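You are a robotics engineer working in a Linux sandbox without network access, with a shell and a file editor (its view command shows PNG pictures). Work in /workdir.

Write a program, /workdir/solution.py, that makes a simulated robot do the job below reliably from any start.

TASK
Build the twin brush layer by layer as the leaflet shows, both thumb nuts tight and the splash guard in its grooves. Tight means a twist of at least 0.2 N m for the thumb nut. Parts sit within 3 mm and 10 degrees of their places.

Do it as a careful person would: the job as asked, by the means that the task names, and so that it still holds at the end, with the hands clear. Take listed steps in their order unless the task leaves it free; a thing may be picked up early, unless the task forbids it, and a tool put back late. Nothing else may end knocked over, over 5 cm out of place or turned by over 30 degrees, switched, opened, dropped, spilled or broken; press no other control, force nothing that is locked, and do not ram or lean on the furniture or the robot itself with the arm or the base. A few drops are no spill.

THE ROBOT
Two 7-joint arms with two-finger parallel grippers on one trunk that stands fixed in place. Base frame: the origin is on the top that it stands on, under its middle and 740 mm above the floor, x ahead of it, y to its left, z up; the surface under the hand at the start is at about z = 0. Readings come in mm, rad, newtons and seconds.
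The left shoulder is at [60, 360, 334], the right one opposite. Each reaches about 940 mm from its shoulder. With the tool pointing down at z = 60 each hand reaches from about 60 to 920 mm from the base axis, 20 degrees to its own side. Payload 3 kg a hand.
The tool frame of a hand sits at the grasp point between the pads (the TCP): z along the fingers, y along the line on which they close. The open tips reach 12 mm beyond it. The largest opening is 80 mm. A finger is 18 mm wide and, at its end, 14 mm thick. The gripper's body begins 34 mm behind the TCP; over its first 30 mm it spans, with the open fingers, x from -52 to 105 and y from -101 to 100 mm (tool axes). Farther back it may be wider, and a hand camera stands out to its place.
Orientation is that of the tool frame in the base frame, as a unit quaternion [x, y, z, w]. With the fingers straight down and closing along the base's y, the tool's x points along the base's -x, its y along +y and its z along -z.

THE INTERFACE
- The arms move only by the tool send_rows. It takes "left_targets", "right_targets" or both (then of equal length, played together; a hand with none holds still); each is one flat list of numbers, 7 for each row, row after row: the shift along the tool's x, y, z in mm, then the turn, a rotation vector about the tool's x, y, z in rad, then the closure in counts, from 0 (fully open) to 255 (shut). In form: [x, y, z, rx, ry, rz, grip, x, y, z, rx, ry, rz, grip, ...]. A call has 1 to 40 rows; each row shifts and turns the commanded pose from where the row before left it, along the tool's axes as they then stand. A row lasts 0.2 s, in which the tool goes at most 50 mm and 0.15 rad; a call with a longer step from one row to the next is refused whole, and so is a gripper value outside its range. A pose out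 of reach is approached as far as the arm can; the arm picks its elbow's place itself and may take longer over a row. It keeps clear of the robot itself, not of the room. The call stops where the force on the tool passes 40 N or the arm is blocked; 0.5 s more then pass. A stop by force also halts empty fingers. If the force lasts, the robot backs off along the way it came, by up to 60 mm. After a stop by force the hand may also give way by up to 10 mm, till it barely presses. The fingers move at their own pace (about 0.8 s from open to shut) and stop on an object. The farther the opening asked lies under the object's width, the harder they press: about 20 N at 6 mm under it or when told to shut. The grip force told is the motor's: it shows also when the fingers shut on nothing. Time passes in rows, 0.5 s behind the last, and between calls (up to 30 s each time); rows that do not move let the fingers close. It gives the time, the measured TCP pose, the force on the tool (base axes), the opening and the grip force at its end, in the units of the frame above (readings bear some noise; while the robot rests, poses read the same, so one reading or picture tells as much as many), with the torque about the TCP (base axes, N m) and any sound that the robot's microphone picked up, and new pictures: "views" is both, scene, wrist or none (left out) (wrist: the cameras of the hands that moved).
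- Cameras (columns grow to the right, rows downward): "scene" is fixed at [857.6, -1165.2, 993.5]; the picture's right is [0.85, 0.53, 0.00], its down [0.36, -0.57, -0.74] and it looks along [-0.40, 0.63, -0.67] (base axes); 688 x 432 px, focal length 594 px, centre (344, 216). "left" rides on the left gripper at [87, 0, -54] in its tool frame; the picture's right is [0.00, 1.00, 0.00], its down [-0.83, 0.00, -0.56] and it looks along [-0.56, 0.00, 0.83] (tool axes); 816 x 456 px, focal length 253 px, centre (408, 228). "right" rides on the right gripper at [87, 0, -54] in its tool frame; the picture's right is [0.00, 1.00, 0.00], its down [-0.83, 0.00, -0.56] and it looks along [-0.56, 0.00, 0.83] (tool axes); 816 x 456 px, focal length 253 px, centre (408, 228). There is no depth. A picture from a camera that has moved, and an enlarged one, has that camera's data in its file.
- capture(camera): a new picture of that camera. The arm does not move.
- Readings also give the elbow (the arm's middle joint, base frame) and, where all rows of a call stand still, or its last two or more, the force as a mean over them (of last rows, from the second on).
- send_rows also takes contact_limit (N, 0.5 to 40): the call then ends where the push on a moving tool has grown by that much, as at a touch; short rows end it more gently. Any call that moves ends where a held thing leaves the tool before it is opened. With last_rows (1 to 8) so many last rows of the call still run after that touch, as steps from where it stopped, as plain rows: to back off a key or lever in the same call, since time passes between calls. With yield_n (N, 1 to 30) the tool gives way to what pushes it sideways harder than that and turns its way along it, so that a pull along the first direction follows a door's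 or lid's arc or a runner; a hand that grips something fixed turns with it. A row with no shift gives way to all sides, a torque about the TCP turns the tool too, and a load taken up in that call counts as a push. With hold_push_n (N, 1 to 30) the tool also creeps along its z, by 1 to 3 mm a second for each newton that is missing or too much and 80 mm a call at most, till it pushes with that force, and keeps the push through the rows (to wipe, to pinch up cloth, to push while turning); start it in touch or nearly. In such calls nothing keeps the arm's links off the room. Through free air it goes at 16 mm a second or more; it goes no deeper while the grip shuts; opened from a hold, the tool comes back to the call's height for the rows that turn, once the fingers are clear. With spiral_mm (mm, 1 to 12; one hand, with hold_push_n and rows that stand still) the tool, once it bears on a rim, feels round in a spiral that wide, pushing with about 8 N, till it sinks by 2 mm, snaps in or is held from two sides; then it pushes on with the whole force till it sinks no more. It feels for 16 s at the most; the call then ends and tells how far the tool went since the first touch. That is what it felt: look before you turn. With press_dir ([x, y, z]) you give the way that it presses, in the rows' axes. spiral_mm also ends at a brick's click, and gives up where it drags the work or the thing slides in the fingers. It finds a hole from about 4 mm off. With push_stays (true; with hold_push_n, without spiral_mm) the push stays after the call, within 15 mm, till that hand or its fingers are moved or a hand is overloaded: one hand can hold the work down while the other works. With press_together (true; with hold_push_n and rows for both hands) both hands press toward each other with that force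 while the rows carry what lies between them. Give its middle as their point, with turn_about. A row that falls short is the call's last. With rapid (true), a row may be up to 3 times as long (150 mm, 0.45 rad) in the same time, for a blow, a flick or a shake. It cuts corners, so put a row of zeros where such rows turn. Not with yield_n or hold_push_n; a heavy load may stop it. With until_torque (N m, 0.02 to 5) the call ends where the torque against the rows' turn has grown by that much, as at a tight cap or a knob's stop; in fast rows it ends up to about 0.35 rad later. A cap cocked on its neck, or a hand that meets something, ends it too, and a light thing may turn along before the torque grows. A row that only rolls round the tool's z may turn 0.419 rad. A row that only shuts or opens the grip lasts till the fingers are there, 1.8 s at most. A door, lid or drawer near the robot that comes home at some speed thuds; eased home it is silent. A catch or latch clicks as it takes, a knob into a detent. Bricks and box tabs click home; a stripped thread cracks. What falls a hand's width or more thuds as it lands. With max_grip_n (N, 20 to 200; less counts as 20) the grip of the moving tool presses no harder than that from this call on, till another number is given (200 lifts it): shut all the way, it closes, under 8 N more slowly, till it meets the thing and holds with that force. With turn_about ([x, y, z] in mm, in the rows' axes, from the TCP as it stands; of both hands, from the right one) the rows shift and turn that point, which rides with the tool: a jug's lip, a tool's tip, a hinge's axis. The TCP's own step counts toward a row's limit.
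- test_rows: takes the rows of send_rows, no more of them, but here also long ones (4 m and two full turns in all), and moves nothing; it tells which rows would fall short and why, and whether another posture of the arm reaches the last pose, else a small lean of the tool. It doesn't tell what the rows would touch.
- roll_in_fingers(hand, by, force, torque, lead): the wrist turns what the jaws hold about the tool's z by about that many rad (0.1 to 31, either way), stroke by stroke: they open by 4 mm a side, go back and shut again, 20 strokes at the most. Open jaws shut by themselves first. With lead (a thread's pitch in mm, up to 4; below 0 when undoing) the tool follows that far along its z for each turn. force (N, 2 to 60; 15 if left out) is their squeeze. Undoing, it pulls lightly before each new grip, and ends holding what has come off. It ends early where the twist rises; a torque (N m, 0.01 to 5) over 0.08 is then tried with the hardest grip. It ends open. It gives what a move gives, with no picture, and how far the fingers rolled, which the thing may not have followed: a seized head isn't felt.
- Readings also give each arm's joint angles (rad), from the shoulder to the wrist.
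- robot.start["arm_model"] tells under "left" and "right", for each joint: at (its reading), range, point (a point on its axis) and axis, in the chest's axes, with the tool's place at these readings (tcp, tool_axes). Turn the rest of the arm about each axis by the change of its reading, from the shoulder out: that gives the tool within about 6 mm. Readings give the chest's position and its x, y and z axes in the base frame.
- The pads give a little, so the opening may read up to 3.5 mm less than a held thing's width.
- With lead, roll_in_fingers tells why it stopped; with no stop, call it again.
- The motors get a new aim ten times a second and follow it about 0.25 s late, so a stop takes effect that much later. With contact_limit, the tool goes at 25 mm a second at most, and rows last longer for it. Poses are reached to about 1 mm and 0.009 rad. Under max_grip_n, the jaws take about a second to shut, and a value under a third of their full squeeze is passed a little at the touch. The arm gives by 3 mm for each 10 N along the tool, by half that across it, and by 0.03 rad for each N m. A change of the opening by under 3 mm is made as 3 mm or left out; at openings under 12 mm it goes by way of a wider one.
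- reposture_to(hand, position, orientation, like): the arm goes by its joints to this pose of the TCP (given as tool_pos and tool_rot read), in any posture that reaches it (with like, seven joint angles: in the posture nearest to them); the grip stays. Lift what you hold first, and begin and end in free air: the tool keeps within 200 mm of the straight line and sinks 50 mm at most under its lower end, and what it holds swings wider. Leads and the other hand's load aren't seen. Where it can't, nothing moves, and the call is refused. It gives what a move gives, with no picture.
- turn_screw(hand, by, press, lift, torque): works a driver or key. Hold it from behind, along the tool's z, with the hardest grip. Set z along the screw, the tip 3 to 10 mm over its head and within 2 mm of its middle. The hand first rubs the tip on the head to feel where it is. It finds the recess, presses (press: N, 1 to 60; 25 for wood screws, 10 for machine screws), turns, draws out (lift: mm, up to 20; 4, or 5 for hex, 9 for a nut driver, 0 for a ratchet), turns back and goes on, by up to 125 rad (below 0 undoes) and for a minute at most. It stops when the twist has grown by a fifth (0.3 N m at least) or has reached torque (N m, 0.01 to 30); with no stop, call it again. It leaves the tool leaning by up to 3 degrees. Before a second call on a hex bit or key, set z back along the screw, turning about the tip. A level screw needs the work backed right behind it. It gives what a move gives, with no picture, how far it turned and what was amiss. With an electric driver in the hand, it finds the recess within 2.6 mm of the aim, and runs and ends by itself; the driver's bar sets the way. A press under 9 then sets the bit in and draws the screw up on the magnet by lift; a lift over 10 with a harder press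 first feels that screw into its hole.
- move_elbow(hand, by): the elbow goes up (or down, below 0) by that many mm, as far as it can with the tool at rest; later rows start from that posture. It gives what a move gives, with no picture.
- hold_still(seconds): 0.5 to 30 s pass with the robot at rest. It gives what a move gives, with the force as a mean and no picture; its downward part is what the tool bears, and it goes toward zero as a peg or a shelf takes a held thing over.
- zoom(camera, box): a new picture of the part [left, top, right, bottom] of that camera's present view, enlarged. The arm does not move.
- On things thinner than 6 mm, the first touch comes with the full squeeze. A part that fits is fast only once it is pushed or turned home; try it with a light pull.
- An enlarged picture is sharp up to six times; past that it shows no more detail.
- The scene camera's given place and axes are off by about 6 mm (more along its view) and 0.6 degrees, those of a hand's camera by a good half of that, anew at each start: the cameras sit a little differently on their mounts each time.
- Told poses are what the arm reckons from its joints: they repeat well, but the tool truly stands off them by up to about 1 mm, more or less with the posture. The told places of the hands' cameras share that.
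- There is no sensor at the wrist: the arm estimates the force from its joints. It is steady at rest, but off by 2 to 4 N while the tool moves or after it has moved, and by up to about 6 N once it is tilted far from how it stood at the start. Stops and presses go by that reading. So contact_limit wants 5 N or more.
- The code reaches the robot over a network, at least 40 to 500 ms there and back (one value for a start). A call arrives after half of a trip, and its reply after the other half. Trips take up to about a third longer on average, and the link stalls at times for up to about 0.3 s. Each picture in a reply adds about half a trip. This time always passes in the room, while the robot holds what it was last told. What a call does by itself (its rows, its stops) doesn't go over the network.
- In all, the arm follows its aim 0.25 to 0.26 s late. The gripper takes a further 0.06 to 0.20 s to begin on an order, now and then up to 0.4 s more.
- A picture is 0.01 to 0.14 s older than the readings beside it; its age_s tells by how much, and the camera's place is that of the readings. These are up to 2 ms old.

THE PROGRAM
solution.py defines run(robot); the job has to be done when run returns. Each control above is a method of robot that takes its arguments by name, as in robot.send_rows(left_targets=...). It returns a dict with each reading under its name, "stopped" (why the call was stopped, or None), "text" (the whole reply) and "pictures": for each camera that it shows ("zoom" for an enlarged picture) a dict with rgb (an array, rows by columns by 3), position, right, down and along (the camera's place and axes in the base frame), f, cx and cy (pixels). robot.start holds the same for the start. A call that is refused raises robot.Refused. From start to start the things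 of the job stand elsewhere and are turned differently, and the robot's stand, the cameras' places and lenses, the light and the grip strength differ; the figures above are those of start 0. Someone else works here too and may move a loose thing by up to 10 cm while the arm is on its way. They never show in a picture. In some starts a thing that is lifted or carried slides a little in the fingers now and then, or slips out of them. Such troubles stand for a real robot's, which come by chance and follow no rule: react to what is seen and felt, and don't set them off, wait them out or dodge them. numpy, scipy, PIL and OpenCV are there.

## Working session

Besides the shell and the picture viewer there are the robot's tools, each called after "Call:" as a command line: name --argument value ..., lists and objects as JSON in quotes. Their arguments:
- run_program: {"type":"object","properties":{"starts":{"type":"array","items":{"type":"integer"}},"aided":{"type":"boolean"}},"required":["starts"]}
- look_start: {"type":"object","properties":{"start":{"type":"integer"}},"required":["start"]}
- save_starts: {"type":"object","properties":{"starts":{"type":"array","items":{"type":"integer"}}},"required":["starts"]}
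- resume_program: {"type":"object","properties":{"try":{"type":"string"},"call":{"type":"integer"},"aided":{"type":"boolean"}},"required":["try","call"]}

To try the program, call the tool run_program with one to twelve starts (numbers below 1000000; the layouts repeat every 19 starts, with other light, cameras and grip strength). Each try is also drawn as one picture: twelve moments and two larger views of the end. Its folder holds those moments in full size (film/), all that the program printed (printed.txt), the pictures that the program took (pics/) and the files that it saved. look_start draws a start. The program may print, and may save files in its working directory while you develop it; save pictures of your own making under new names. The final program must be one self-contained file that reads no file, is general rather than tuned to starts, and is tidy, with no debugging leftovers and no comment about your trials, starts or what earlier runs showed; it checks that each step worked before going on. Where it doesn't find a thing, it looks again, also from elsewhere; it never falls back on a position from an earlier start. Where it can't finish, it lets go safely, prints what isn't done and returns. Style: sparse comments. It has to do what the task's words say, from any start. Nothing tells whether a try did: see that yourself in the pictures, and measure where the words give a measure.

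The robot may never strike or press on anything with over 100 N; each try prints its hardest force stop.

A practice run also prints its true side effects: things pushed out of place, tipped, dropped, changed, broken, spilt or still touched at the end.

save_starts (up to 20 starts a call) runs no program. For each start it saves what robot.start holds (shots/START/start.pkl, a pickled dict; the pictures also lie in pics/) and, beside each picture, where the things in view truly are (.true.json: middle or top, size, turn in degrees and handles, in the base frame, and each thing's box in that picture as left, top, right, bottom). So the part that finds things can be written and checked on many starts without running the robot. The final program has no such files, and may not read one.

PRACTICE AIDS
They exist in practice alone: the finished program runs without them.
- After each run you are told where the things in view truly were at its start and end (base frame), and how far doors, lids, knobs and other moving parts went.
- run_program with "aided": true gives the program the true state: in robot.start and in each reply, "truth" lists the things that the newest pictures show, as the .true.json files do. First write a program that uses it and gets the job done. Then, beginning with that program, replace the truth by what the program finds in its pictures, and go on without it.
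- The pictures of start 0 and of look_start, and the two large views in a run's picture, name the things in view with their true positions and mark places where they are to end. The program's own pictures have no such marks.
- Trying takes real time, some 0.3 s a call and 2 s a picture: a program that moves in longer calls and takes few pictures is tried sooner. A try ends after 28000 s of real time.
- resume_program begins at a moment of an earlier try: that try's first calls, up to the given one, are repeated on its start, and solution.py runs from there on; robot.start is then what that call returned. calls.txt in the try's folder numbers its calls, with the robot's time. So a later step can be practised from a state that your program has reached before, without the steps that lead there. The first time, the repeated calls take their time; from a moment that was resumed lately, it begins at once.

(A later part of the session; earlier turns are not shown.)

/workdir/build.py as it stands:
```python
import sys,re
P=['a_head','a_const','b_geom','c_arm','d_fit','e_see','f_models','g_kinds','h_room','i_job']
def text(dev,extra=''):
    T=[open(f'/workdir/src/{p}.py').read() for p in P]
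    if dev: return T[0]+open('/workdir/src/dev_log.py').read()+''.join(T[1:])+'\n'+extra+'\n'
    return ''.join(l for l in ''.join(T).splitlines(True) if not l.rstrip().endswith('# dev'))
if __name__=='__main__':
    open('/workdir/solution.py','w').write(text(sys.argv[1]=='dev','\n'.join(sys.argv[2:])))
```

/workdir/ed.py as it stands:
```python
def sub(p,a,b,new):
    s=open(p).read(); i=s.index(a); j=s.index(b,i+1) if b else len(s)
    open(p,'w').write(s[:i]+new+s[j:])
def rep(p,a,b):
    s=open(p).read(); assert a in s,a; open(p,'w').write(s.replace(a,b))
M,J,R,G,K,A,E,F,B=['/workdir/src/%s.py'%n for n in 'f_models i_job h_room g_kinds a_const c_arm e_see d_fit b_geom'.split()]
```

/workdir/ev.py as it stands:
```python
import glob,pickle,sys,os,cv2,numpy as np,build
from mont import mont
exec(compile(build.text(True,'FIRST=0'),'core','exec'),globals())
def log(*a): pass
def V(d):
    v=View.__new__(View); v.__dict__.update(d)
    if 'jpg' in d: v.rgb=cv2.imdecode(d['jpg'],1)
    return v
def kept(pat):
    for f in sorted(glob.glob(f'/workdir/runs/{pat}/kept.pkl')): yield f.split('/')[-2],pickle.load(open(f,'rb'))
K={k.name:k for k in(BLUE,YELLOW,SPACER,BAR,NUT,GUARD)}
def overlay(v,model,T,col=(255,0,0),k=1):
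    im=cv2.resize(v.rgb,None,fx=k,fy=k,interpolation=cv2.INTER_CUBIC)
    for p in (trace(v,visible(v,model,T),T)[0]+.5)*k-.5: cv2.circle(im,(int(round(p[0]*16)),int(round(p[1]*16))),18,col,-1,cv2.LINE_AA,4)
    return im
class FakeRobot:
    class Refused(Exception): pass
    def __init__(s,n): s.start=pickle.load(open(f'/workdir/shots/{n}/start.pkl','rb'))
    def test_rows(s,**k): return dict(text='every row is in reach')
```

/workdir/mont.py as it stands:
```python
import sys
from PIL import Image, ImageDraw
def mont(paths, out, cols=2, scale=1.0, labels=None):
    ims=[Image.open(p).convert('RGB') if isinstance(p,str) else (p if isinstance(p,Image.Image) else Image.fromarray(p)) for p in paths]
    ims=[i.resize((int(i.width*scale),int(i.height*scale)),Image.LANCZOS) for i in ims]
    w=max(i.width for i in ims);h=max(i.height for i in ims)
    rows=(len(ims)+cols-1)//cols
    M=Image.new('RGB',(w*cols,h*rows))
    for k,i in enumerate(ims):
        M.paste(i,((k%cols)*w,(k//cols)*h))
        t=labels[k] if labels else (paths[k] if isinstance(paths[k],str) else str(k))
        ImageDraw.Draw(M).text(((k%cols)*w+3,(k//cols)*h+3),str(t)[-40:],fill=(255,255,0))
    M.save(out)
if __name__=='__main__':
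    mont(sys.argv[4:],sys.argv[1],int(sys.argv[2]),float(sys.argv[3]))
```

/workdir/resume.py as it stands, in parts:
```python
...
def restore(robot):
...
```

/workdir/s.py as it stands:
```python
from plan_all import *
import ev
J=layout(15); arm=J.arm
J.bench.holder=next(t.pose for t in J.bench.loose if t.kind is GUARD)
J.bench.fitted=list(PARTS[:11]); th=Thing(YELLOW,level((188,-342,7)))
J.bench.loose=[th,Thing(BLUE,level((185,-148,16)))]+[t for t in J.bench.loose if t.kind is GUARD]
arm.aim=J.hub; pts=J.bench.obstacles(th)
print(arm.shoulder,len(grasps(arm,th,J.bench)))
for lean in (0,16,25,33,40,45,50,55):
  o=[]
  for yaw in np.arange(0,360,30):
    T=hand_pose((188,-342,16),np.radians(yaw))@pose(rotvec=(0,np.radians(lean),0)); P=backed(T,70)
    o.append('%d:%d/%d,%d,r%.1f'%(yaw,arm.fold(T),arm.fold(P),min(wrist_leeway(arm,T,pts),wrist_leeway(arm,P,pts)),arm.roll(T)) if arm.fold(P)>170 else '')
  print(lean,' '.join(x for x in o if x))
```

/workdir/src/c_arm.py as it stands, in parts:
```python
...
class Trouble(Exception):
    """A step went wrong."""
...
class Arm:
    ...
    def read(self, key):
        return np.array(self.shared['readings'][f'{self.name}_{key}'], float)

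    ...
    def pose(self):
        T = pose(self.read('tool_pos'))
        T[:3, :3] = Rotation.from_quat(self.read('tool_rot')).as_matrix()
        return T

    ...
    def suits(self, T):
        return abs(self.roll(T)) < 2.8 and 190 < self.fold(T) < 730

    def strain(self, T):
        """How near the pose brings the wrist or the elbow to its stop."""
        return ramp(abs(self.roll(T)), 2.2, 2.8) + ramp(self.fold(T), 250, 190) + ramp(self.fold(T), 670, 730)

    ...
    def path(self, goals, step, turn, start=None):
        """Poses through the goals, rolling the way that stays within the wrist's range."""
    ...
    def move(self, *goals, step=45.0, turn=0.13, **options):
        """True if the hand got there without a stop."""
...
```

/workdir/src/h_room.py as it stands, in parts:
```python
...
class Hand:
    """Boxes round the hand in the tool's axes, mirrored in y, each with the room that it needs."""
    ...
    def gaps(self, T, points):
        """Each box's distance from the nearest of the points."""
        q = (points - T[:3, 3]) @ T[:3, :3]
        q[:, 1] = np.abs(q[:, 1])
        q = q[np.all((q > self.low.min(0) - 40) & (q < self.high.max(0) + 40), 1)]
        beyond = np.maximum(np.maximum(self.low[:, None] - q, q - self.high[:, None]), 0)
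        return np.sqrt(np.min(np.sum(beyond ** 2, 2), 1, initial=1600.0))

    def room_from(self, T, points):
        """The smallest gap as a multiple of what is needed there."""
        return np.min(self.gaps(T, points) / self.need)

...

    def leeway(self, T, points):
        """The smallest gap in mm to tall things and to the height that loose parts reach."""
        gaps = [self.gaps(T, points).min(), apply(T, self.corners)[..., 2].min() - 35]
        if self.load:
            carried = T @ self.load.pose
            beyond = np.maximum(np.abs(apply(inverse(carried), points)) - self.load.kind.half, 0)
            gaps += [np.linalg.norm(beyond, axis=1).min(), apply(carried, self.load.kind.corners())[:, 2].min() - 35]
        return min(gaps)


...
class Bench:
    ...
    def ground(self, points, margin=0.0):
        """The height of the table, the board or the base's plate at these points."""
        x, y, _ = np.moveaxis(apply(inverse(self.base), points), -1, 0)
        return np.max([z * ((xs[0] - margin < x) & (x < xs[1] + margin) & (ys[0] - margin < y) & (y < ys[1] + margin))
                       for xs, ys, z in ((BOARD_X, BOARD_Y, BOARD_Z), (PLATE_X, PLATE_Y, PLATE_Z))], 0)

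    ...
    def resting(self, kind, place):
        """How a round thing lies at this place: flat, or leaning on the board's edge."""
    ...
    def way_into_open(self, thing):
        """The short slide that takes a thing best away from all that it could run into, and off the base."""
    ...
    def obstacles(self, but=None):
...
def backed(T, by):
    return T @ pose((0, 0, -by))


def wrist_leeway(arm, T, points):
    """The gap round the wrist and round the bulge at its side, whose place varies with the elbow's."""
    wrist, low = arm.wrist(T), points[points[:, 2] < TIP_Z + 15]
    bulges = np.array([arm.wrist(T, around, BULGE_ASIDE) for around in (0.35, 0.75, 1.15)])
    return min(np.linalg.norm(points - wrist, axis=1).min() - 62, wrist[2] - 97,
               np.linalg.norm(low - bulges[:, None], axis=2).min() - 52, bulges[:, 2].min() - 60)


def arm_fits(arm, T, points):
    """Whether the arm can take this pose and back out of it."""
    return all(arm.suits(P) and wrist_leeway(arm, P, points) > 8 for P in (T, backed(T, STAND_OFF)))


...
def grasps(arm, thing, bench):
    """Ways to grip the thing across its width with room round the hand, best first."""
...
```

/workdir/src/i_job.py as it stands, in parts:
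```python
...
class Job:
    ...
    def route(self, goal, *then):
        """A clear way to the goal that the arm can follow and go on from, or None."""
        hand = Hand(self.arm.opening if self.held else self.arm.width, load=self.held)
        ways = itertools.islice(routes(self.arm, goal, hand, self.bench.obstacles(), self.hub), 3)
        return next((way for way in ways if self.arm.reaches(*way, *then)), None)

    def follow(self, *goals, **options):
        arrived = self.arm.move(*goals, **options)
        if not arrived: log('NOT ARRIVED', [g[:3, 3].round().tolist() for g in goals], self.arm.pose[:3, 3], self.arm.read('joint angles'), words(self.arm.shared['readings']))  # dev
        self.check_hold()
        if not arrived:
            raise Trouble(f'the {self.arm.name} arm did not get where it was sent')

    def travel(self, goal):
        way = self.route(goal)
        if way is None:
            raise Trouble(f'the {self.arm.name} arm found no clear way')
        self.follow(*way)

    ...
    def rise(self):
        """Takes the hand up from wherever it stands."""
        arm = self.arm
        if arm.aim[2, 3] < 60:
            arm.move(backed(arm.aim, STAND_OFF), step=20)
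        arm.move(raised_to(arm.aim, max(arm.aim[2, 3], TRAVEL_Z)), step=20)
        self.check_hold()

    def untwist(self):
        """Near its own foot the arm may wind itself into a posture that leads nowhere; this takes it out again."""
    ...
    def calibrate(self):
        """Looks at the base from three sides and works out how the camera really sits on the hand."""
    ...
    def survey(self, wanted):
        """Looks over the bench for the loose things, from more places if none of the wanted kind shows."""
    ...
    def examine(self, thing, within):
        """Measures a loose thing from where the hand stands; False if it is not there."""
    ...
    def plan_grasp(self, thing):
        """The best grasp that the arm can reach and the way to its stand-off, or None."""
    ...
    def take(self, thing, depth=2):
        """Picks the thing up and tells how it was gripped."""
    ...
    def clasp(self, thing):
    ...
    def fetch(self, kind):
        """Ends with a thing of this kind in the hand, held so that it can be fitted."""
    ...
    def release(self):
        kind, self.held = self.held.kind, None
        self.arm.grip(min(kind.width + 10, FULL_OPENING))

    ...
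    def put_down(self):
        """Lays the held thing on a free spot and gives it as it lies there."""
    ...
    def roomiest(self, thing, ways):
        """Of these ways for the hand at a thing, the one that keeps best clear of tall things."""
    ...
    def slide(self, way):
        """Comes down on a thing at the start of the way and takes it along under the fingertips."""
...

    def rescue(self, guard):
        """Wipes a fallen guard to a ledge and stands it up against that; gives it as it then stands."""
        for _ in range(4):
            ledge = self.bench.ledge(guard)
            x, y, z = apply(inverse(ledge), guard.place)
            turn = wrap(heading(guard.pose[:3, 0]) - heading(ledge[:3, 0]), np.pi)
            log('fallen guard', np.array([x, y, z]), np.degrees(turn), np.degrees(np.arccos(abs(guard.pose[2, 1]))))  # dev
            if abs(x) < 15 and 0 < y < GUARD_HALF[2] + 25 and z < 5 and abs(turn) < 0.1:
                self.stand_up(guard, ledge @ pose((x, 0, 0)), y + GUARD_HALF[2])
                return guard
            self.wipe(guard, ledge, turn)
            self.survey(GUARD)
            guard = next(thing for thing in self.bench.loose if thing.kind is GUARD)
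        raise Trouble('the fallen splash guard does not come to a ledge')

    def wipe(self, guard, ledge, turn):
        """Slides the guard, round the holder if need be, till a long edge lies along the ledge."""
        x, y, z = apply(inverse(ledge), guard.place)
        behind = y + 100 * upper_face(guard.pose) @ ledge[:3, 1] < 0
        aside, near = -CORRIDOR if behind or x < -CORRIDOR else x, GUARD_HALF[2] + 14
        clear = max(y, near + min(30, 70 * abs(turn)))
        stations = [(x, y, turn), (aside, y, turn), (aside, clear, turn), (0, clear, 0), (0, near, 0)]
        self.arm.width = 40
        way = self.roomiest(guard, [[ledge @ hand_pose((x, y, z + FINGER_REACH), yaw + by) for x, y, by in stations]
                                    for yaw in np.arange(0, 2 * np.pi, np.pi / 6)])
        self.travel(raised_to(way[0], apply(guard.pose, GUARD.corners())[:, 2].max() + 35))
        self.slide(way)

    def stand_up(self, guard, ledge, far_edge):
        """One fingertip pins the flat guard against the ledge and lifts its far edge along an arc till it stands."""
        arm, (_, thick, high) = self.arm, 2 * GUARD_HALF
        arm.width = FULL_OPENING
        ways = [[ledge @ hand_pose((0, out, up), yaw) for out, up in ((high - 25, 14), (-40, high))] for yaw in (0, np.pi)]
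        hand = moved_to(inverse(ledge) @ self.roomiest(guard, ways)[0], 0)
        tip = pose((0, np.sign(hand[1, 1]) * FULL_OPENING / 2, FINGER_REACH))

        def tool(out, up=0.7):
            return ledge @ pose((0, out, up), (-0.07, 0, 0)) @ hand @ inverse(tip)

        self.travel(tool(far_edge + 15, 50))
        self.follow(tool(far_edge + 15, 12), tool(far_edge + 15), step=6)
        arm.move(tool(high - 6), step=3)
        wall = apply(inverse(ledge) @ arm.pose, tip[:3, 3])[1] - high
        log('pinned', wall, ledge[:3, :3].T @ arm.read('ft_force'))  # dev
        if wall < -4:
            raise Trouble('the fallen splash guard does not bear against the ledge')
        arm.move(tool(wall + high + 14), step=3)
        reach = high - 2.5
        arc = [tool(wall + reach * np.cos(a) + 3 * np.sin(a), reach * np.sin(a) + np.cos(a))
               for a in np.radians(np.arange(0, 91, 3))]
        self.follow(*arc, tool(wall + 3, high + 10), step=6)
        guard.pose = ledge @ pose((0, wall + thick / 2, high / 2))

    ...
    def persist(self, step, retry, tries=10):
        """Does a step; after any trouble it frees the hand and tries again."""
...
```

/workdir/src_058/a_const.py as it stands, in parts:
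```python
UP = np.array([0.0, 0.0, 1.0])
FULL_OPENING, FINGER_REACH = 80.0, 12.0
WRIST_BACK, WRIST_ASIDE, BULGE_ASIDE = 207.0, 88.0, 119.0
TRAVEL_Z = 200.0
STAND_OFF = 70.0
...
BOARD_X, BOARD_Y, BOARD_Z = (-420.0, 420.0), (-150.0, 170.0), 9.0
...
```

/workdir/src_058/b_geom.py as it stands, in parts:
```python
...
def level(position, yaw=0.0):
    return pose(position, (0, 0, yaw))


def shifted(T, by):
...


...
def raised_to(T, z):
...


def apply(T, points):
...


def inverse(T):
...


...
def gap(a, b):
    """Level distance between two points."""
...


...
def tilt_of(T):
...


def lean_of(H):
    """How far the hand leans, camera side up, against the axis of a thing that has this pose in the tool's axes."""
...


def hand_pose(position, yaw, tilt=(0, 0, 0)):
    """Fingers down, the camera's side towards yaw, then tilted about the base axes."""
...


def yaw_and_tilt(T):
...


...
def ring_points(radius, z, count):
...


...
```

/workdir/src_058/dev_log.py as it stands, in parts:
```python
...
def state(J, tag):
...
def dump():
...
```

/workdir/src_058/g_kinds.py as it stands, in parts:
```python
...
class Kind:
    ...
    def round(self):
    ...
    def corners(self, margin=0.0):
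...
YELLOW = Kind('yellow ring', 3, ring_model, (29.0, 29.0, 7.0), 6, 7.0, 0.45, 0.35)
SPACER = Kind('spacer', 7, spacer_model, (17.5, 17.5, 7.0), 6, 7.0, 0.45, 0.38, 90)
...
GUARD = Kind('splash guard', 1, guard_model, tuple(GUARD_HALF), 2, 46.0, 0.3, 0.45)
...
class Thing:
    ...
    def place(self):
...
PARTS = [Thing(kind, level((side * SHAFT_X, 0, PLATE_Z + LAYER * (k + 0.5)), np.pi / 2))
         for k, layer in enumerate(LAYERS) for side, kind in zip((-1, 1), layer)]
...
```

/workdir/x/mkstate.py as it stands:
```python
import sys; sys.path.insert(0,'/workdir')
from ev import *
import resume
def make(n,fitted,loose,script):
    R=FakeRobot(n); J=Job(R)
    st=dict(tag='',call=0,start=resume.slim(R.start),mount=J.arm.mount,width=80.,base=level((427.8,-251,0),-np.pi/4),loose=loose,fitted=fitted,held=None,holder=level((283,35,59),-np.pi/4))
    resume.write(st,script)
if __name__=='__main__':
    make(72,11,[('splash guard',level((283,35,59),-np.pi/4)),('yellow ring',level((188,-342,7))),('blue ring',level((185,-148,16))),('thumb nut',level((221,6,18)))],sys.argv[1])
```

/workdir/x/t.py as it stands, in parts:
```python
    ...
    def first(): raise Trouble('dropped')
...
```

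```bash
cd /workdir && nproc && sed -n 378,428p src/i_job.py && grep -n "def arm_fits" -A4 src/h_room.py && grep -n "way_into_open" -A12 src/h_room.py
```

```text
2

    # ------------------------------------------------------------ things that the fingers do not get round

    def roomiest(self, thing, ways):
        """Of these ways for the hand at a thing, the one that keeps best clear of tall things."""
        arm, hand, points = self.arm, Hand(self.arm.width), self.bench.obstacles(but=thing)
        points = points[points[:, 2] > 35]

        def worth(way):
            poses = arm.path(way, 20, 0.15, way[0])
            return min(min(hand.room_from(T, points), 4) - arm.strain(T) - T[2, 2] - 1 if arm_fits(arm, T, points) else 0
                       for T in poses)

        way = max(ways, key=worth)
        log('roomiest', worth(way), np.degrees(tilt_of(way[0])))  # dev
        if worth(way) < 0.7:
            raise Trouble(f'the hand has no room at the {thing.kind.name}')
        return way

    def slide(self, way):
        """Comes down on a thing at the start of the way and takes it along under the fingertips."""
        arm = self.arm
        arm.move(shifted(way[0], -6 * UP), step=2, contact_limit=6)
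        log('slide', arm.pose[:3, 3], arm.read('ft_force'), arm.shared['readings']['stopped'])  # dev
        for goal in way[1:]:
            arm.move(raised_to(goal, arm.aim[2, 3]), step=6, turn=0.07, hold_push_n=9)
            log('   slid', arm.pose[:3, 3], arm.read('ft_force'), arm.shared['readings']['stopped'])  # dev
            if gap(arm.aim[:3, 3], goal[:3, 3]) > 12:
                break
        self.follow(backed(arm.aim, STAND_OFF), step=20)

    def draw_out(self, thing):
        """Slides a thing into the open."""
        def plan():
            shift = self.bench.way_into_open(thing)
            top = thing.place + thing.kind.half[2] * UP
            starts = [backed(hand_pose(top + 9 * abs(lean) * UP, yaw) @ pose(rotvec=(0, lean, 0)), FINGER_REACH)
                      for yaw in np.arange(0, 2 * np.pi, np.pi / 8) for lean in (0, 0.3, 0.5, 0.7, -0.3)]
            return shift, self.roomiest(thing, [[T, shifted(T, shift)] for T in starts])

        self.arm.width = 0
        self.travel(backed(plan()[1][0], STAND_OFF))
        if not self.examine(thing, 16):
            raise Trouble(f'the {thing.kind.name} is no longer where it was seen')
        shift, way = plan()
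        log('DRAW OUT', thing.kind.name, apply(inverse(self.bench.base), thing.place), self.bench.base[:3, :3].T @ shift)  # dev
        self.travel(backed(way[0], STAND_OFF))
        self.follow(backed(way[0], 30), shifted(way[0], 10 * UP), step=20)
        self.slide(way)
        thing.pose = self.bench.resting(thing.kind, thing.place + shift)

152:def arm_fits(arm, T, points):
153-    """Whether the arm can take this pose and back out of it."""
154-    return all(arm.suits(P) and wrist_leeway(arm, P, points) > 8 for P in (T, backed(T, STAND_OFF)))
155-
156-
110:    def way_into_open(self, thing):
111-        """The short slide that takes a thing best away from all that it could run into, and off the base."""
112-        points = self.obstacles(but=thing)
113-        walls = cKDTree(points[points[:, 2] > thing.place[2] - 3, :2])
114-
115-        def worth(shift):
116-            places = thing.place + np.outer((0.2, 0.5, 1), shift)
117-            off_level = abs(self.ground(places[-1], thing.kind.half[0]) - BOARD_Z)
118-            return np.log(walls.query(places[:, :2])[0] + 1).sum() - 0.1 * off_level
119-
120-        return max(ring_points(60, 0, 16), key=worth)
121-
122-    def obstacles(self, but=None):
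```

```bash
cd /workdir && python3 - <<'E'
from ed import *
sub(J,"    def roomiest(self, thing, ways):","    def slide(self, way):",'''    def roomy_ways(self, thing, ways):
        """Of these ways for the hand at a thing, those that keep clear of tall things, best first."""
        arm, hand, points = self.arm, Hand(self.arm.width), self.bench.obstacles(but=thing)
        points = points[points[:, 2] > 35]

        def worth(way):
            poses = arm.path(way, 20, 0.15, way[0])
            return min(min(hand.room_from(T, points), 4) - arm.strain(T) - T[2, 2] - 1 if arm_fits(arm, T, points) else 0
                       for T in poses)

        ranked = sorted(zip(map(worth, ways), ways), key=lambda option: -option[0])
        log('roomiest', [(round(float(v), 1), round(180 - np.degrees(tilt_of(w[0]))), round(np.degrees(yaw_and_tilt(w[0])[0]))) for v, w in ranked[:5]])  # dev
        if not ranked or ranked[0][0] < 0.7:
            raise Trouble(f'the hand has no room at the {thing.kind.name}')
        return [way for value, way in ranked if value >= 0.7]

''')
rep(J,"self.roomiest(guard, [[ledge @ hand_pose((x, y, z + FINGER_REACH), yaw + by) for x, y, by in stations]\n                                    for yaw in np.arange(0, 2 * np.pi, np.pi / 6)])",
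"self.roomy_ways(guard, [[ledge @ hand_pose((x, y, z + FINGER_REACH), yaw + by) for x, y, by in stations]\n                                      for yaw in np.arange(0, 2 * np.pi, np.pi / 6)])[0]")
rep(J,"self.roomiest(guard, ways)[0], 0)","self.roomy_ways(guard, ways)[0][0], 0)")
rep(J,"""            arm.move(raised_to(goal, arm.aim[2, 3]), step=6, turn=0.07, hold_push_n=9)
""","""            arm.move(raised_to(goal, arm.aim[2, 3]), step=6, turn=0.07, hold_push_n=9, press_dir=(-goal[2, :3]).tolist())
""")
sub(J,"    def draw_out(self, thing):","    def rescue(self, guard):",'''    def plan_draw_out(self, thing):
        """The way of the fingertips that takes a thing into the open."""
        hand, points = Hand(self.arm.width), self.bench.obstacles(but=thing)
        shift, top = self.bench.way_into_open(thing, self.arm.shoulder), thing.place + thing.kind.half[2] * UP
        starts = [backed(hand_pose(top + 9 * abs(lean) * UP, yaw) @ pose(rotvec=(0, lean, 0)), FINGER_REACH)
                  for yaw in np.arange(0, 2 * np.pi, np.pi / 8) for lean in (0, 0.3, 0.5, 0.7, 0.8, 0.9, 1.0, -0.3)]
        ways = [[T, shifted(T, shift)] for T in starts]
        ways = [way for way in ways if all(hand.body_gap(T, points) > 1.5 for T in way)]
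        for way in self.roomy_ways(thing, ways)[:12]:
            if self.route(backed(way[0], STAND_OFF), *way):
                return way
        raise Trouble(f'the {self.arm.name} arm does not reach the {thing.kind.name}')

    def draw_out(self, thing):
        self.arm.width = 0
        self.travel(backed(self.plan_draw_out(thing)[0], STAND_OFF))
        if not self.examine(thing, 16):
            raise Trouble(f'the {thing.kind.name} is no longer where it was seen')
        start, end = self.plan_draw_out(thing)
        log('DRAW OUT', thing.kind.name, apply(inverse(self.bench.base), thing.place), (end - start)[:3, 3], np.degrees(tilt_of(start)))  # dev
        self.travel(backed(start, STAND_OFF))
        self.follow(backed(start, 30), shifted(start, 10 * UP), step=20)
        self.slide([start, end])
        thing.pose = self.bench.resting(thing.kind, thing.place + (end - start)[:3, 3])

''')
sub(R,"    def way_into_open(self, thing):","    def obstacles(self",'''    def way_into_open(self, thing, shoulder):
        """The short slide that takes a thing best away from all that it could run into, and off the base."""
        points = np.vstack([self.obstacles(but=thing), shoulder + ring_points(FOOT_RADIUS, 0, 60)])
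        walls = cKDTree(points[points[:, 2] > thing.place[2] - 3, :2])
        floor = min(self.ground(thing.place), BOARD_Z)

        def worth(shift):
            places = thing.place + np.outer((0.2, 0.5, 1), shift)
            off_level = abs(self.ground(places[-1], thing.kind.half[0]) - floor)
            return np.log(walls.query(places[:, :2])[0] + 1).sum() - 0.1 * off_level

        return max(ring_points(60, 0, 16), key=worth)

''')
rep(R,'''    def leeway(self, T, points):
        """The smallest gap in mm to tall''','''    def body_gap(self, T, points):
        """The gap in mm between all but the fingers and the board or the points."""
        return min(self.gaps(T, points)[3:].min(), apply(T, self.corners[3:])[..., 2].min() - BOARD_Z)

    def leeway(self, T, points):
        """The smallest gap in mm to tall''')
rep(R,'''    return all(arm.suits(P) and wrist_leeway(arm, P, points) > 8 for P in (T, backed(T, STAND_OFF)))
''','''    camera_clear = gap(apply(T, CAMERA_TIP), arm.shoulder) > FOOT_RADIUS
    return camera_clear and all(arm.suits(P) and wrist_leeway(arm, P, points) > 8 for P in (T, backed(T, STAND_OFF)))
''')
rep(K,"TRAVEL_Z = 200.0","CAMERA_TIP = (113.0, 0.0, -50.0)\nFOOT_RADIUS = 86.0  # of the room that the arm leaves round its own foot\nTRAVEL_Z = 200.0") if 'TRAVEL_Z = 200.0' in open(K).read() else print('not in K')
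E
grep -n "TRAVEL_Z =" src/*.py; python3 -c "
import ed; print(ed.K, ed.A, ed.R)"
cat > x/map.py <<'E'
import sys; sys.path.insert(0,'/workdir')
from ev import *
import ev
from multiprocessing import Pool
def one(a):
    name,p,nf=a
    J=Job(FakeRobot(72)); b=J.bench; b.base=level((427.8,-251,0),-np.pi/4); b.fitted=list(PARTS[:nf]); b.holder=level((283,35,59),-np.pi/4)
    kind=K[name]; J.arm.aim=J.hub
    t=Thing(kind,b.resting(kind,np.array([*p,0.]))); b.loose=[Thing(GUARD,b.holder),t]
    out=''
    for k in range(3):
        if J.plan_grasp(t): return out+'g'
        if k==2: return out+'X'
        J.arm.width=0
        try: s,e=J.plan_draw_out(t)
        except Trouble: return out+'X'
        out+='d%d'%round((180-np.degrees(tilt_of(s)))/5.73)
        t.pose=b.resting(kind,t.place+(e-s)[:3,3])
if __name__=='__main__':
    R=(105,115,128,140,155,170,190,210); A=range(-45,91,22)
    for name in sys.argv[1:]:
        jobs=[(name,(60+r*np.cos(np.radians(a)),-360+r*np.sin(np.radians(a))),14) for r in R for a in A]
        with Pool(2) as p: res=p.map(one,jobs)
        print(name,list(A))
        for k,r in enumerate(R): print(r,' '.join('%-6s'%x for x in res[k*len(A):(k+1)*len(A)]))
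E
time python3 x/map.py 'yellow ring'
```

```text
src/a_const.py:8:TRAVEL_Z = 200.0
/workdir/src/a_const.py /workdir/src/c_arm.py /workdir/src/h_room.py
yellow ring [-45, -23, -1, 21, 43, 65, 87]
105 d9g    d9g    d9g    d9g    d9g    d9g    d9g   
115 d9g    g      g      g      d9g    d9g    d9g   
128 g      g      g      g      g      g      g     
140 g      g      g      g      g      g      g     
155 g      g      g      g      g      g      g     
170 g      g      g      g      g      g      g     
190 g      g      g      g      g      g      g     
210 g      g      g      g      g      g      g     
real	0m13.294s
user	0m21.243s
sys	0m0.539s
```

```bash
cd /workdir && python3 - <<'E'
from ed import *
rep(K,"CAMERA_TIP = (113.0, 0.0, -50.0)\nFOOT_RADIUS = 86.0","CAMERA_EDGE = np.array([(113.0, y, -50.0) for y in (-24, 0, 24)])\nFOOT_RADIUS = 87.0")
rep(R,"camera_clear = gap(apply(T, CAMERA_TIP), arm.shoulder) > FOOT_RADIUS","camera_clear = all(gap(point, arm.shoulder) > FOOT_RADIUS for point in apply(T, CAMERA_EDGE))")
E
time python3 x/map.py 'yellow ring' spacer 'thumb nut' 'bridge bar'
```

```text
yellow ring [-45, -23, -1, 21, 43, 65, 87]
105 X      X      X      X      X      X      X     
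115 d9g    d9g    d9g    X      X      d9g    X     
128 d9g    d9g    d9g    d9g    d9g    d9g    d9g   
140 g      g      g      g      g      g      g     
155 g      g      g      g      g      g      g     
170 g      g      g      g      g      g      g     
190 g      g      g      g      g      g      g     
210 g      g      g      g      g      g      g     
spacer [-45, -23, -1, 21, 43, 65, 87]
105 X      X      X      X      X      X      X     
115 d9g    d9g    d9g    X      X      d9g    X     
128 d9g    d9g    d9g    d9g    d9g    d9g    d9g   
140 g      g      g      g      g      g      g     
155 g      g      g      g      g      g      g     
170 g      g      g      g      g      g      g     
190 g      g      g      g      g      g      g     
210 g      g      g      g      g      g      g     
thumb nut [-45, -23, -1, 21, 43, 65, 87]
105 d10g   d10g   d10g   X      d10g   d10g   X     
115 d9g    d9g    d9g    d10g   d10g   d9g    d10g  
128 g      g      g      g      g      g      g     
140 g      g      g      g      g      g      g     
155 g      g      g      g      g      g      g     
170 g      g      g      g      g      g      g     
190 g      g      g      g      g      g      g     
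210 g      g      g      g      g      g      g     
bridge bar [-45, -23, -1, 21, 43, 65, 87]
105 X      X      X      X      X      X      X     
115 d9g    d9g    d9g    X      X      d9g    d9g   
128 g      d8g    d9g    d9g    g      g      d9g   
140 g      g      d8g    g      g      g      d9g   
155 g      g      g      g      g      g      d9g   
170 g      g      g      g      g      g      g     
190 g      g      g      g      g      g      g     
210 g      g      g      g      g      g      g     
real	0m49.127s
user	1m28.236s
sys	0m1.571s
```

```bash
cd /workdir && cat > x/reach2.py <<'E'
def run(robot):
    J=restore(robot); arm=J.arm
    try:
        J.travel(J.hub); J.untwist()
        J.calibrate()
        J.survey(YELLOW)
        part=PARTS[11]
        state(J,'before')
        J.persist(partial(J.fit, part), partial(J.refit, part), 3)
        state(J,'after')
    except Exception:
        import traceback; traceback.print_exc()
    finally: dump()
E
python3 x/mkstate.py x/reach2.py
```

```text
(no output)
```

Call:
resume_program --try "058_start72" --call 346

```text
start 72: the program ran to its end; ended at 694 s after 118 calls; force stops 0; side effects: none; picture: runs/061_start72/film.png
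truly, at the start (base frame, mm): blue brush ring middle [349.0, -403.0, 13.0], turned -58.0 degrees; spacer middle [441.0, -123.0, 16.0], turned -78.0 degrees; yellow brush ring middle [269.0, -364.0, 7.0], turned -134.0 degrees; spacer middle [526.0, -168.0, 16.0], turned 54.0 degrees; blue brush ring middle [339.0, -134.0, 16.0], turned -23.0 degrees; spacer middle [581.0, -243.0, 16.0], turned -8.0 degrees; yellow brush ring middle [583.0, -354.0, 16.0], turned 59.0 degrees; spacer middle [390.0, -30.0, 16.0], turned -157.0 degrees; blue brush ring middle [185.0, -148.0, 16.0], turned 109.0 degrees; spacer middle [658.0, -296.0, 16.0], turned 52.0 degrees; yellow brush ring middle [393.0, -552.0, 7.0], turned -14.0 degrees; spacer middle [117.0, -43.0, 16.0], turned 64.0 degrees; blue brush ring middle [272.0, -67.0, 16.0], turned 21.0 degrees; spacer middle [570.0, -451.0, 16.0], turned -147.0 degrees; bridge bar middle [357.0, -322.0, 21.0], turned -45.0 degrees; splash guard middle [283.0, 35.0, 59.0], turned -45.0 degrees
truly, at the end (base frame, mm): blue brush ring middle [409.0, -233.0, 88.0], turned 14.0 degrees; spacer middle [447.0, -269.0, 88.0], turned -105.0 degrees; yellow brush ring middle [446.0, -269.0, 102.0], turned -165.0 degrees; spacer middle [526.0, -168.0, 16.0], turned 54.0 degrees; blue brush ring middle [409.0, -232.0, 60.0], turned -45.0 degrees; yellow brush ring middle [446.0, -269.0, 74.0], turned 75.0 degrees; spacer middle [410.0, -233.0, 102.0], turned -165.0 degrees; blue brush ring middle [185.0, -148.0, 16.0], turned 109.0 degrees; yellow brush ring middle [446.0, -269.0, 46.0], turned 15.0 degrees; spacer middle [409.0, -232.0, 74.0], turned 15.0 degrees; blue brush ring middle [409.0, -233.0, 32.0], turned 15.0 degrees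; spacer middle [409.0, -232.0, 46.0], turned -105.0 degrees; bridge bar middle [615.0, -555.0, 14.0], turned -75.0 degrees; splash guard middle [283.0, 35.0, 59.0], turned -45.0 degrees; thumb nut middle [221.0, 6.0, 18.0], turned 117.0 degrees; thumb nut middle [730.0, -517.0, 18.0], turned 2.0 degrees
Trouble: the yellow ring is no longer where it was seen.
```

```bash
cd /workdir; cut -c1-300 runs/061_start72/log.txt
```

```text
calibrated [-1.7 3.8 1.8] [0.0 0.1 0.1] [427.6 -251.1] -45.40
survey [('blu', 185, -148, 16), ('yel', 188, -341, 7), ('bri', 607, -547, 20), ('thu', 220, 8, 18), ('thu', 730, -518, 18), ('spa', 524, -170, 16), ('spl', 283, 35, 59)]
STATE 0 before call 24 t 567.90
examine yellow ring 0.72 [188.2 -341.7 9.9] 0.00
roomiest [(3.6, 52, 158), (3.5, 57, 135), (3.5, 57, 158), (3.4, 46, 158), (3.4, 52, 135)]
examine yellow ring 0.80 [187.6 -341.9 7.8] 0.00
roomiest [(3.6, 52, 158), (3.5, 57, 135), (3.5, 57, 158), (3.4, 46, 158), (3.4, 52, 135)]
DRAW OUT yellow ring [-103.9 -234.7 7.8] [55.4 -23.0 0.0] 128.43
slide [196.0 -344.7 28.7] [-0.8 2.1 3.0] stopped in row 8 (right hand): the force on the tool changed by as much as was asked; the commanded pose now lies on the row's line, as far along as the tool got
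   slid [252.2 -368.7 23.5] [-0.8 2.0 1.7] None
examine yellow ring 0.32 [231.5 -350.0 7.4] 0.00
TROUBLE Trouble('the yellow ring is no longer where it was seen') 600.60
base 3 0.73 [-0.3 -0.1] -45.50
on base yellow ring 0.26 [2.2 1.9 6.2]
survey [('blu', 185, -147, 16), ('yel', 210, -352, 7), ('bri', 612, -551, 20), ('thu', 729, -518, 18), ('thu', 220, 8, 18), ('spa', 526, -171, 16), ('spl', 283, 35, 59)]
examine yellow ring 0.76 [210.5 -352.5 8.4] 0.00
examine yellow ring 0.77 [210.5 -352.3 8.7] 0.00
grasp [210.5 -352.3 18.7] roll -40.06 tilt 40.00 rel 40.00 fold 238.32 room 2.16
gripped 56.80 [30.7]
in hand yellow ring 0.76 [-7.0 -0.1 8.8] change [-0.3 -0.1 0.9] [0.7 0.1 0.0]
put down [640.6 -428.3 9.0] [0.1 -0.3 0.0] [-0.3 1.0 1.5]
examine yellow ring 0.87 [641.7 -428.7 16.3] 0.00
grasp [641.7 -428.7 23.3] roll -36.81 tilt 0.00 rel -0.00 fold 508.50 room 5.00
gripped 56.80 [31.1]
in hand yellow ring 0.74 [1.2 -0.1 6.5] change [1.0 -0.1 -1.0] [0.1 0.2 0.6]
   stage 160.90 [-0.3 -0.9 160.6] [-0.2 -0.1 -0.1] [-0.6 -0.9 2.4] True
   stage 156.90 [0.4 0.6 157.2] [0.4 0.1 -0.1] [1.2 -0.6 1.3] True
   stage 140.80 [0.5 -0.6 141.1] [-0.2 -0.3 -0.1] [0.3 -0.5 1.9] True
   stage 133.80 [-0.6 -0.2 133.6] [-0.1 0.1 0.3] [-0.4 1.1 2.8] True
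   stage 129.80 [-0.2 0.0 129.7] [0.4 0.0 -0.1] [-0.9 0.3 1.3] True
   stage 108.00 [0.0 0.6 108.3] [-0.1 0.2 -0.1] [-1.6 -0.6 2.6] True
on base yellow ring 0.66 [0.1 0.5 0.3]
base 3 0.71 [-0.3 0.1] -45.39
STATE 1 after call 118 t 693.30
```

```bash
cd /workdir && cat > x/reach3.py <<'E'
def run(robot):
    J=restore(robot); arm=J.arm
    try:
        J.travel(J.hub); J.untwist()
        J.calibrate()
        J.survey(SPACER)
        for kind,r in ((SPACER,124),):
            th=next(t for t in J.bench.loose if t.kind is kind)
            J.take(th)
            a=-0.6
            spot=np.array([60+r*np.cos(a),-360+r*np.sin(a),0.])
            # tip it out near the foot
            J.put_down(); th=J.bench.loose[-1]
            g=[g for g in grasps(arm,th,J.bench) if abs(lean_of(inverse(g.pose)@th.pose)-0.7)<0.05][0]
            arm.width=g.hand.opening
            J.travel(backed(g.pose,70)); J.examine(th,8)
            g=[g for g in grasps(arm,th,J.bench) if abs(lean_of(inverse(g.pose)@th.pose)-0.7)<0.05][0]
            J.travel(backed(g.pose,70)); J.follow(backed(g.pose,38)); arm.move(g.pose,step=6,contact_limit=8); J.clasp(th); J.follow(*g.way_out)
            T=hand_pose((0,0,0),a+np.pi)@pose(rotvec=(0,0.9,0))
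            T=shifted(T,spot+16*UP-(T@J.held.pose)[:3,3])
            J.travel(shifted(backed(T,60),20*UP)); J.follow(shifted(T,20*UP),T,step=8)
            J.release(); J.follow(backed(arm.aim,70)); J.rise(); J.untwist()
            J.survey(kind)
            state(J,'placed')
            def go():
                J.survey(kind); J.fetch(kind); J.put_down()
            J.persist(go,go,5)
            state(J,'after')
    except Exception:
        import traceback; traceback.print_exc()
    finally: dump()
E
python3 x/mkstate.py x/reach3.py
```

```text
(no output)
```

Call:
resume_program --try "058_start72" --call 346

```text
start 72: the program ran to its end; ended at 806 s after 165 calls; force stops 0; side effects: none; picture: runs/062_start72/film.png
truly, at the start (base frame, mm): blue brush ring middle [349.0, -403.0, 13.0], turned -58.0 degrees; spacer middle [441.0, -123.0, 16.0], turned -78.0 degrees; yellow brush ring middle [269.0, -364.0, 7.0], turned -134.0 degrees; spacer middle [526.0, -168.0, 16.0], turned 54.0 degrees; blue brush ring middle [339.0, -134.0, 16.0], turned -23.0 degrees; spacer middle [581.0, -243.0, 16.0], turned -8.0 degrees; yellow brush ring middle [583.0, -354.0, 16.0], turned 59.0 degrees; spacer middle [390.0, -30.0, 16.0], turned -157.0 degrees; blue brush ring middle [185.0, -148.0, 16.0], turned 109.0 degrees; spacer middle [658.0, -296.0, 16.0], turned 52.0 degrees; yellow brush ring middle [393.0, -552.0, 7.0], turned -14.0 degrees; spacer middle [117.0, -43.0, 16.0], turned 64.0 degrees; blue brush ring middle [272.0, -67.0, 16.0], turned 21.0 degrees; spacer middle [570.0, -451.0, 16.0], turned -147.0 degrees; bridge bar middle [357.0, -322.0, 21.0], turned -45.0 degrees; splash guard middle [283.0, 35.0, 59.0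], turned -45.0 degrees
truly, at the end (base frame, mm): blue brush ring middle [409.0, -233.0, 88.0], turned 14.0 degrees; spacer middle [447.0, -269.0, 88.0], turned -105.0 degrees; yellow brush ring middle [188.0, -342.0, 7.0], turned -134.0 degrees; spacer middle [633.0, -436.0, 16.0], turned -39.0 degrees; blue brush ring middle [409.0, -232.0, 60.0], turned -45.0 degrees; yellow brush ring middle [446.0, -269.0, 74.0], turned 75.0 degrees; spacer middle [410.0, -233.0, 102.0], turned -165.0 degrees; blue brush ring middle [185.0, -148.0, 16.0], turned 109.0 degrees; yellow brush ring middle [446.0, -269.0, 46.0], turned 15.0 degrees; spacer middle [409.0, -232.0, 74.0], turned 15.0 degrees; blue brush ring middle [409.0, -233.0, 32.0], turned 15.0 degrees; spacer middle [409.0, -232.0, 46.0], turned -105.0 degrees; bridge bar middle [615.0, -555.0, 14.0], turned -75.0 degrees; splash guard middle [283.0, 35.0, 59.0], turned -45.0 degrees; thumb nut middle [221.0, 6.0, 18.0], turned 117.0 degrees; thumb nut middle [730.0, -517.0, 18.0], turned 2.0 degrees
Trouble: the spacer is no longer where it was seen.
```

```bash
cd /workdir; d=$(ls -d runs/*_start72 | tail -1); echo $d; cut -c1-260 $d/log.txt
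```

```text
runs/062_start72
calibrated [-1.6 3.8 1.8] [0.0 0.1 0.1] [427.6 -251.1] -45.42
survey [('blu', 185, -147, 16), ('yel', 188, -341, 7), ('bri', 611, -550, 20), ('thu', 219, 6, 18), ('thu', 727, -518, 18), ('spa', 526, -168, 16), ('spl', 283, 35, 59)]
examine spacer 0.87 [525.8 -168.8 16.5] 0.00
grasp [525.8 -168.8 25.5] roll 7.30 tilt 16.00 rel 16.00 fold 463.47 room 3.18
gripped 33.80 [30.5]
in hand spacer 0.70 [-1.0 -0.1 9.6] change [-0.0 -0.1 0.4] [-0.8 0.2 4.0]
put down [632.7 -436.5 9.0] [0.3 0.5 0.2] [-0.1 1.0 2.1]
examine spacer 0.85 [632.6 -436.5 16.9] 0.00
gripped 33.70 [31.4]
survey [('blu', 185, -147, 16), ('yel', 188, -341, 7), ('bri', 613, -551, 20), ('thu', 219, 6, 18), ('thu', 728, -519, 18), ('spa', 162, -426, 7), ('spl', 283, 35, 59)]
STATE 0 placed call 69 t 641.30
survey [('blu', 185, -147, 16), ('yel', 188, -341, 7), ('bri', 613, -552, 20), ('thu', 219, 6, 18), ('thu', 728, -519, 18), ('spa', 162, -426, 7), ('spl', 283, 35, 59)]
examine spacer 0.66 [161.4 -427.9 8.0] 0.00
roomiest [(3.6, 52, 158), (3.6, 52, 135), (3.6, 52, 112), (3.6, 52, 180), (3.5, 57, 90)]
examine spacer 0.69 [161.2 -427.8 7.7] 0.00
roomiest [(3.6, 52, 135), (3.6, 52, 158), (3.6, 52, 112), (3.6, 52, 180), (3.3, 52, 90)]
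DRAW OUT spacer [-61.1 -313.8 7.7] [42.4 -42.4 0.0] 128.43
slide [168.4 -435.2 28.5] [0.6 1.0 3.7] stopped in row 9 (right hand): the force on the tool changed by as much as was asked; the commanded pose now lies on the row's line, as far along as the tool got
   slid [209.8 -476.6 22.2] [-1.0 2.4 0.5] None
examine spacer 0.12 [188.3 -454.8 15.0] 84.03
TROUBLE Trouble('the spacer is no longer where it was seen') 695.00
CALL 101 reposture_to {'hand': 'right', 'position': [427.6022514361412, -251.08536142754892, 400.0], 'like': [-0.311, -0.339, 0.01, 2.515, 0.005, 0.965, -0.7854000000000001], 'orientation': [-0.5113972914540101, 0.8593444072625959, 5.2619668885965875e-17, -3.1
REPOSTURE [-0.0 -0.6 0.3 2.4 0.2 1.3 -0.9]
survey [('blu', 185, -147, 16), ('yel', 188, -341, 7), ('bri', 613, -551, 20), ('thu', 219, 6, 18), ('thu', 731, -519, 18), ('spa', 173, -435, 7), ('spl', 283, 35, 59)]
examine spacer 0.68 [172.5 -438.3 7.8] 0.00
examine spacer 0.74 [172.8 -438.6 8.1] 0.00
grasp [172.8 -438.6 18.1] roll -99.24 tilt 40.00 rel 40.00 fold 199.96 room 2.04
gripped 33.70 [31.1]
in hand spacer 0.72 [-7.2 -0.0 8.3] change [-1.1 -0.0 0.5] [-0.1 0.0 -0.4]
put down [632.7 -436.5 9.0] [-0.3 -1.1 -0.1] [0.4 -0.3 3.9]
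CALL 147 reposture_to {'hand': 'right', 'position': [427.6022514361412, -251.08536142754892, 400.0], 'like': [-0.311, -0.339, 0.01, 2.515, 0.005, 0.965, -0.7854000000000001], 'orientation': [-0.5113972914540101, 0.8593444072625959, 5.2619668885965875e-17, -3.1
REPOSTURE [-0.0 -0.6 0.3 2.4 0.2 1.3 -0.9]
examine spacer 0.81 [632.8 -438.0 15.6] 0.00
grasp [632.8 -438.0 22.8] roll -2.82 tilt 0.00 rel 0.00 fold 501.15 room 5.00
gripped 34.00 [30.9]
in hand spacer 0.67 [-0.1 -0.1 6.0] change [0.1 -0.1 -0.6] [0.1 0.4 0.1]
put down [632.7 -436.5 9.0] [0.3 0.4 0.3] [-0.2 -0.5 2.9]
STATE 1 after call 165 t 806.30
```

```bash
cd /workdir && mkdir -p src_063 && cp src/*.py src_063/ && python3 build.py dev && (nohup nice python3 sim_all.py > v/sim_all_063.txt 2>&1 &)
```

```text
(no output)
```

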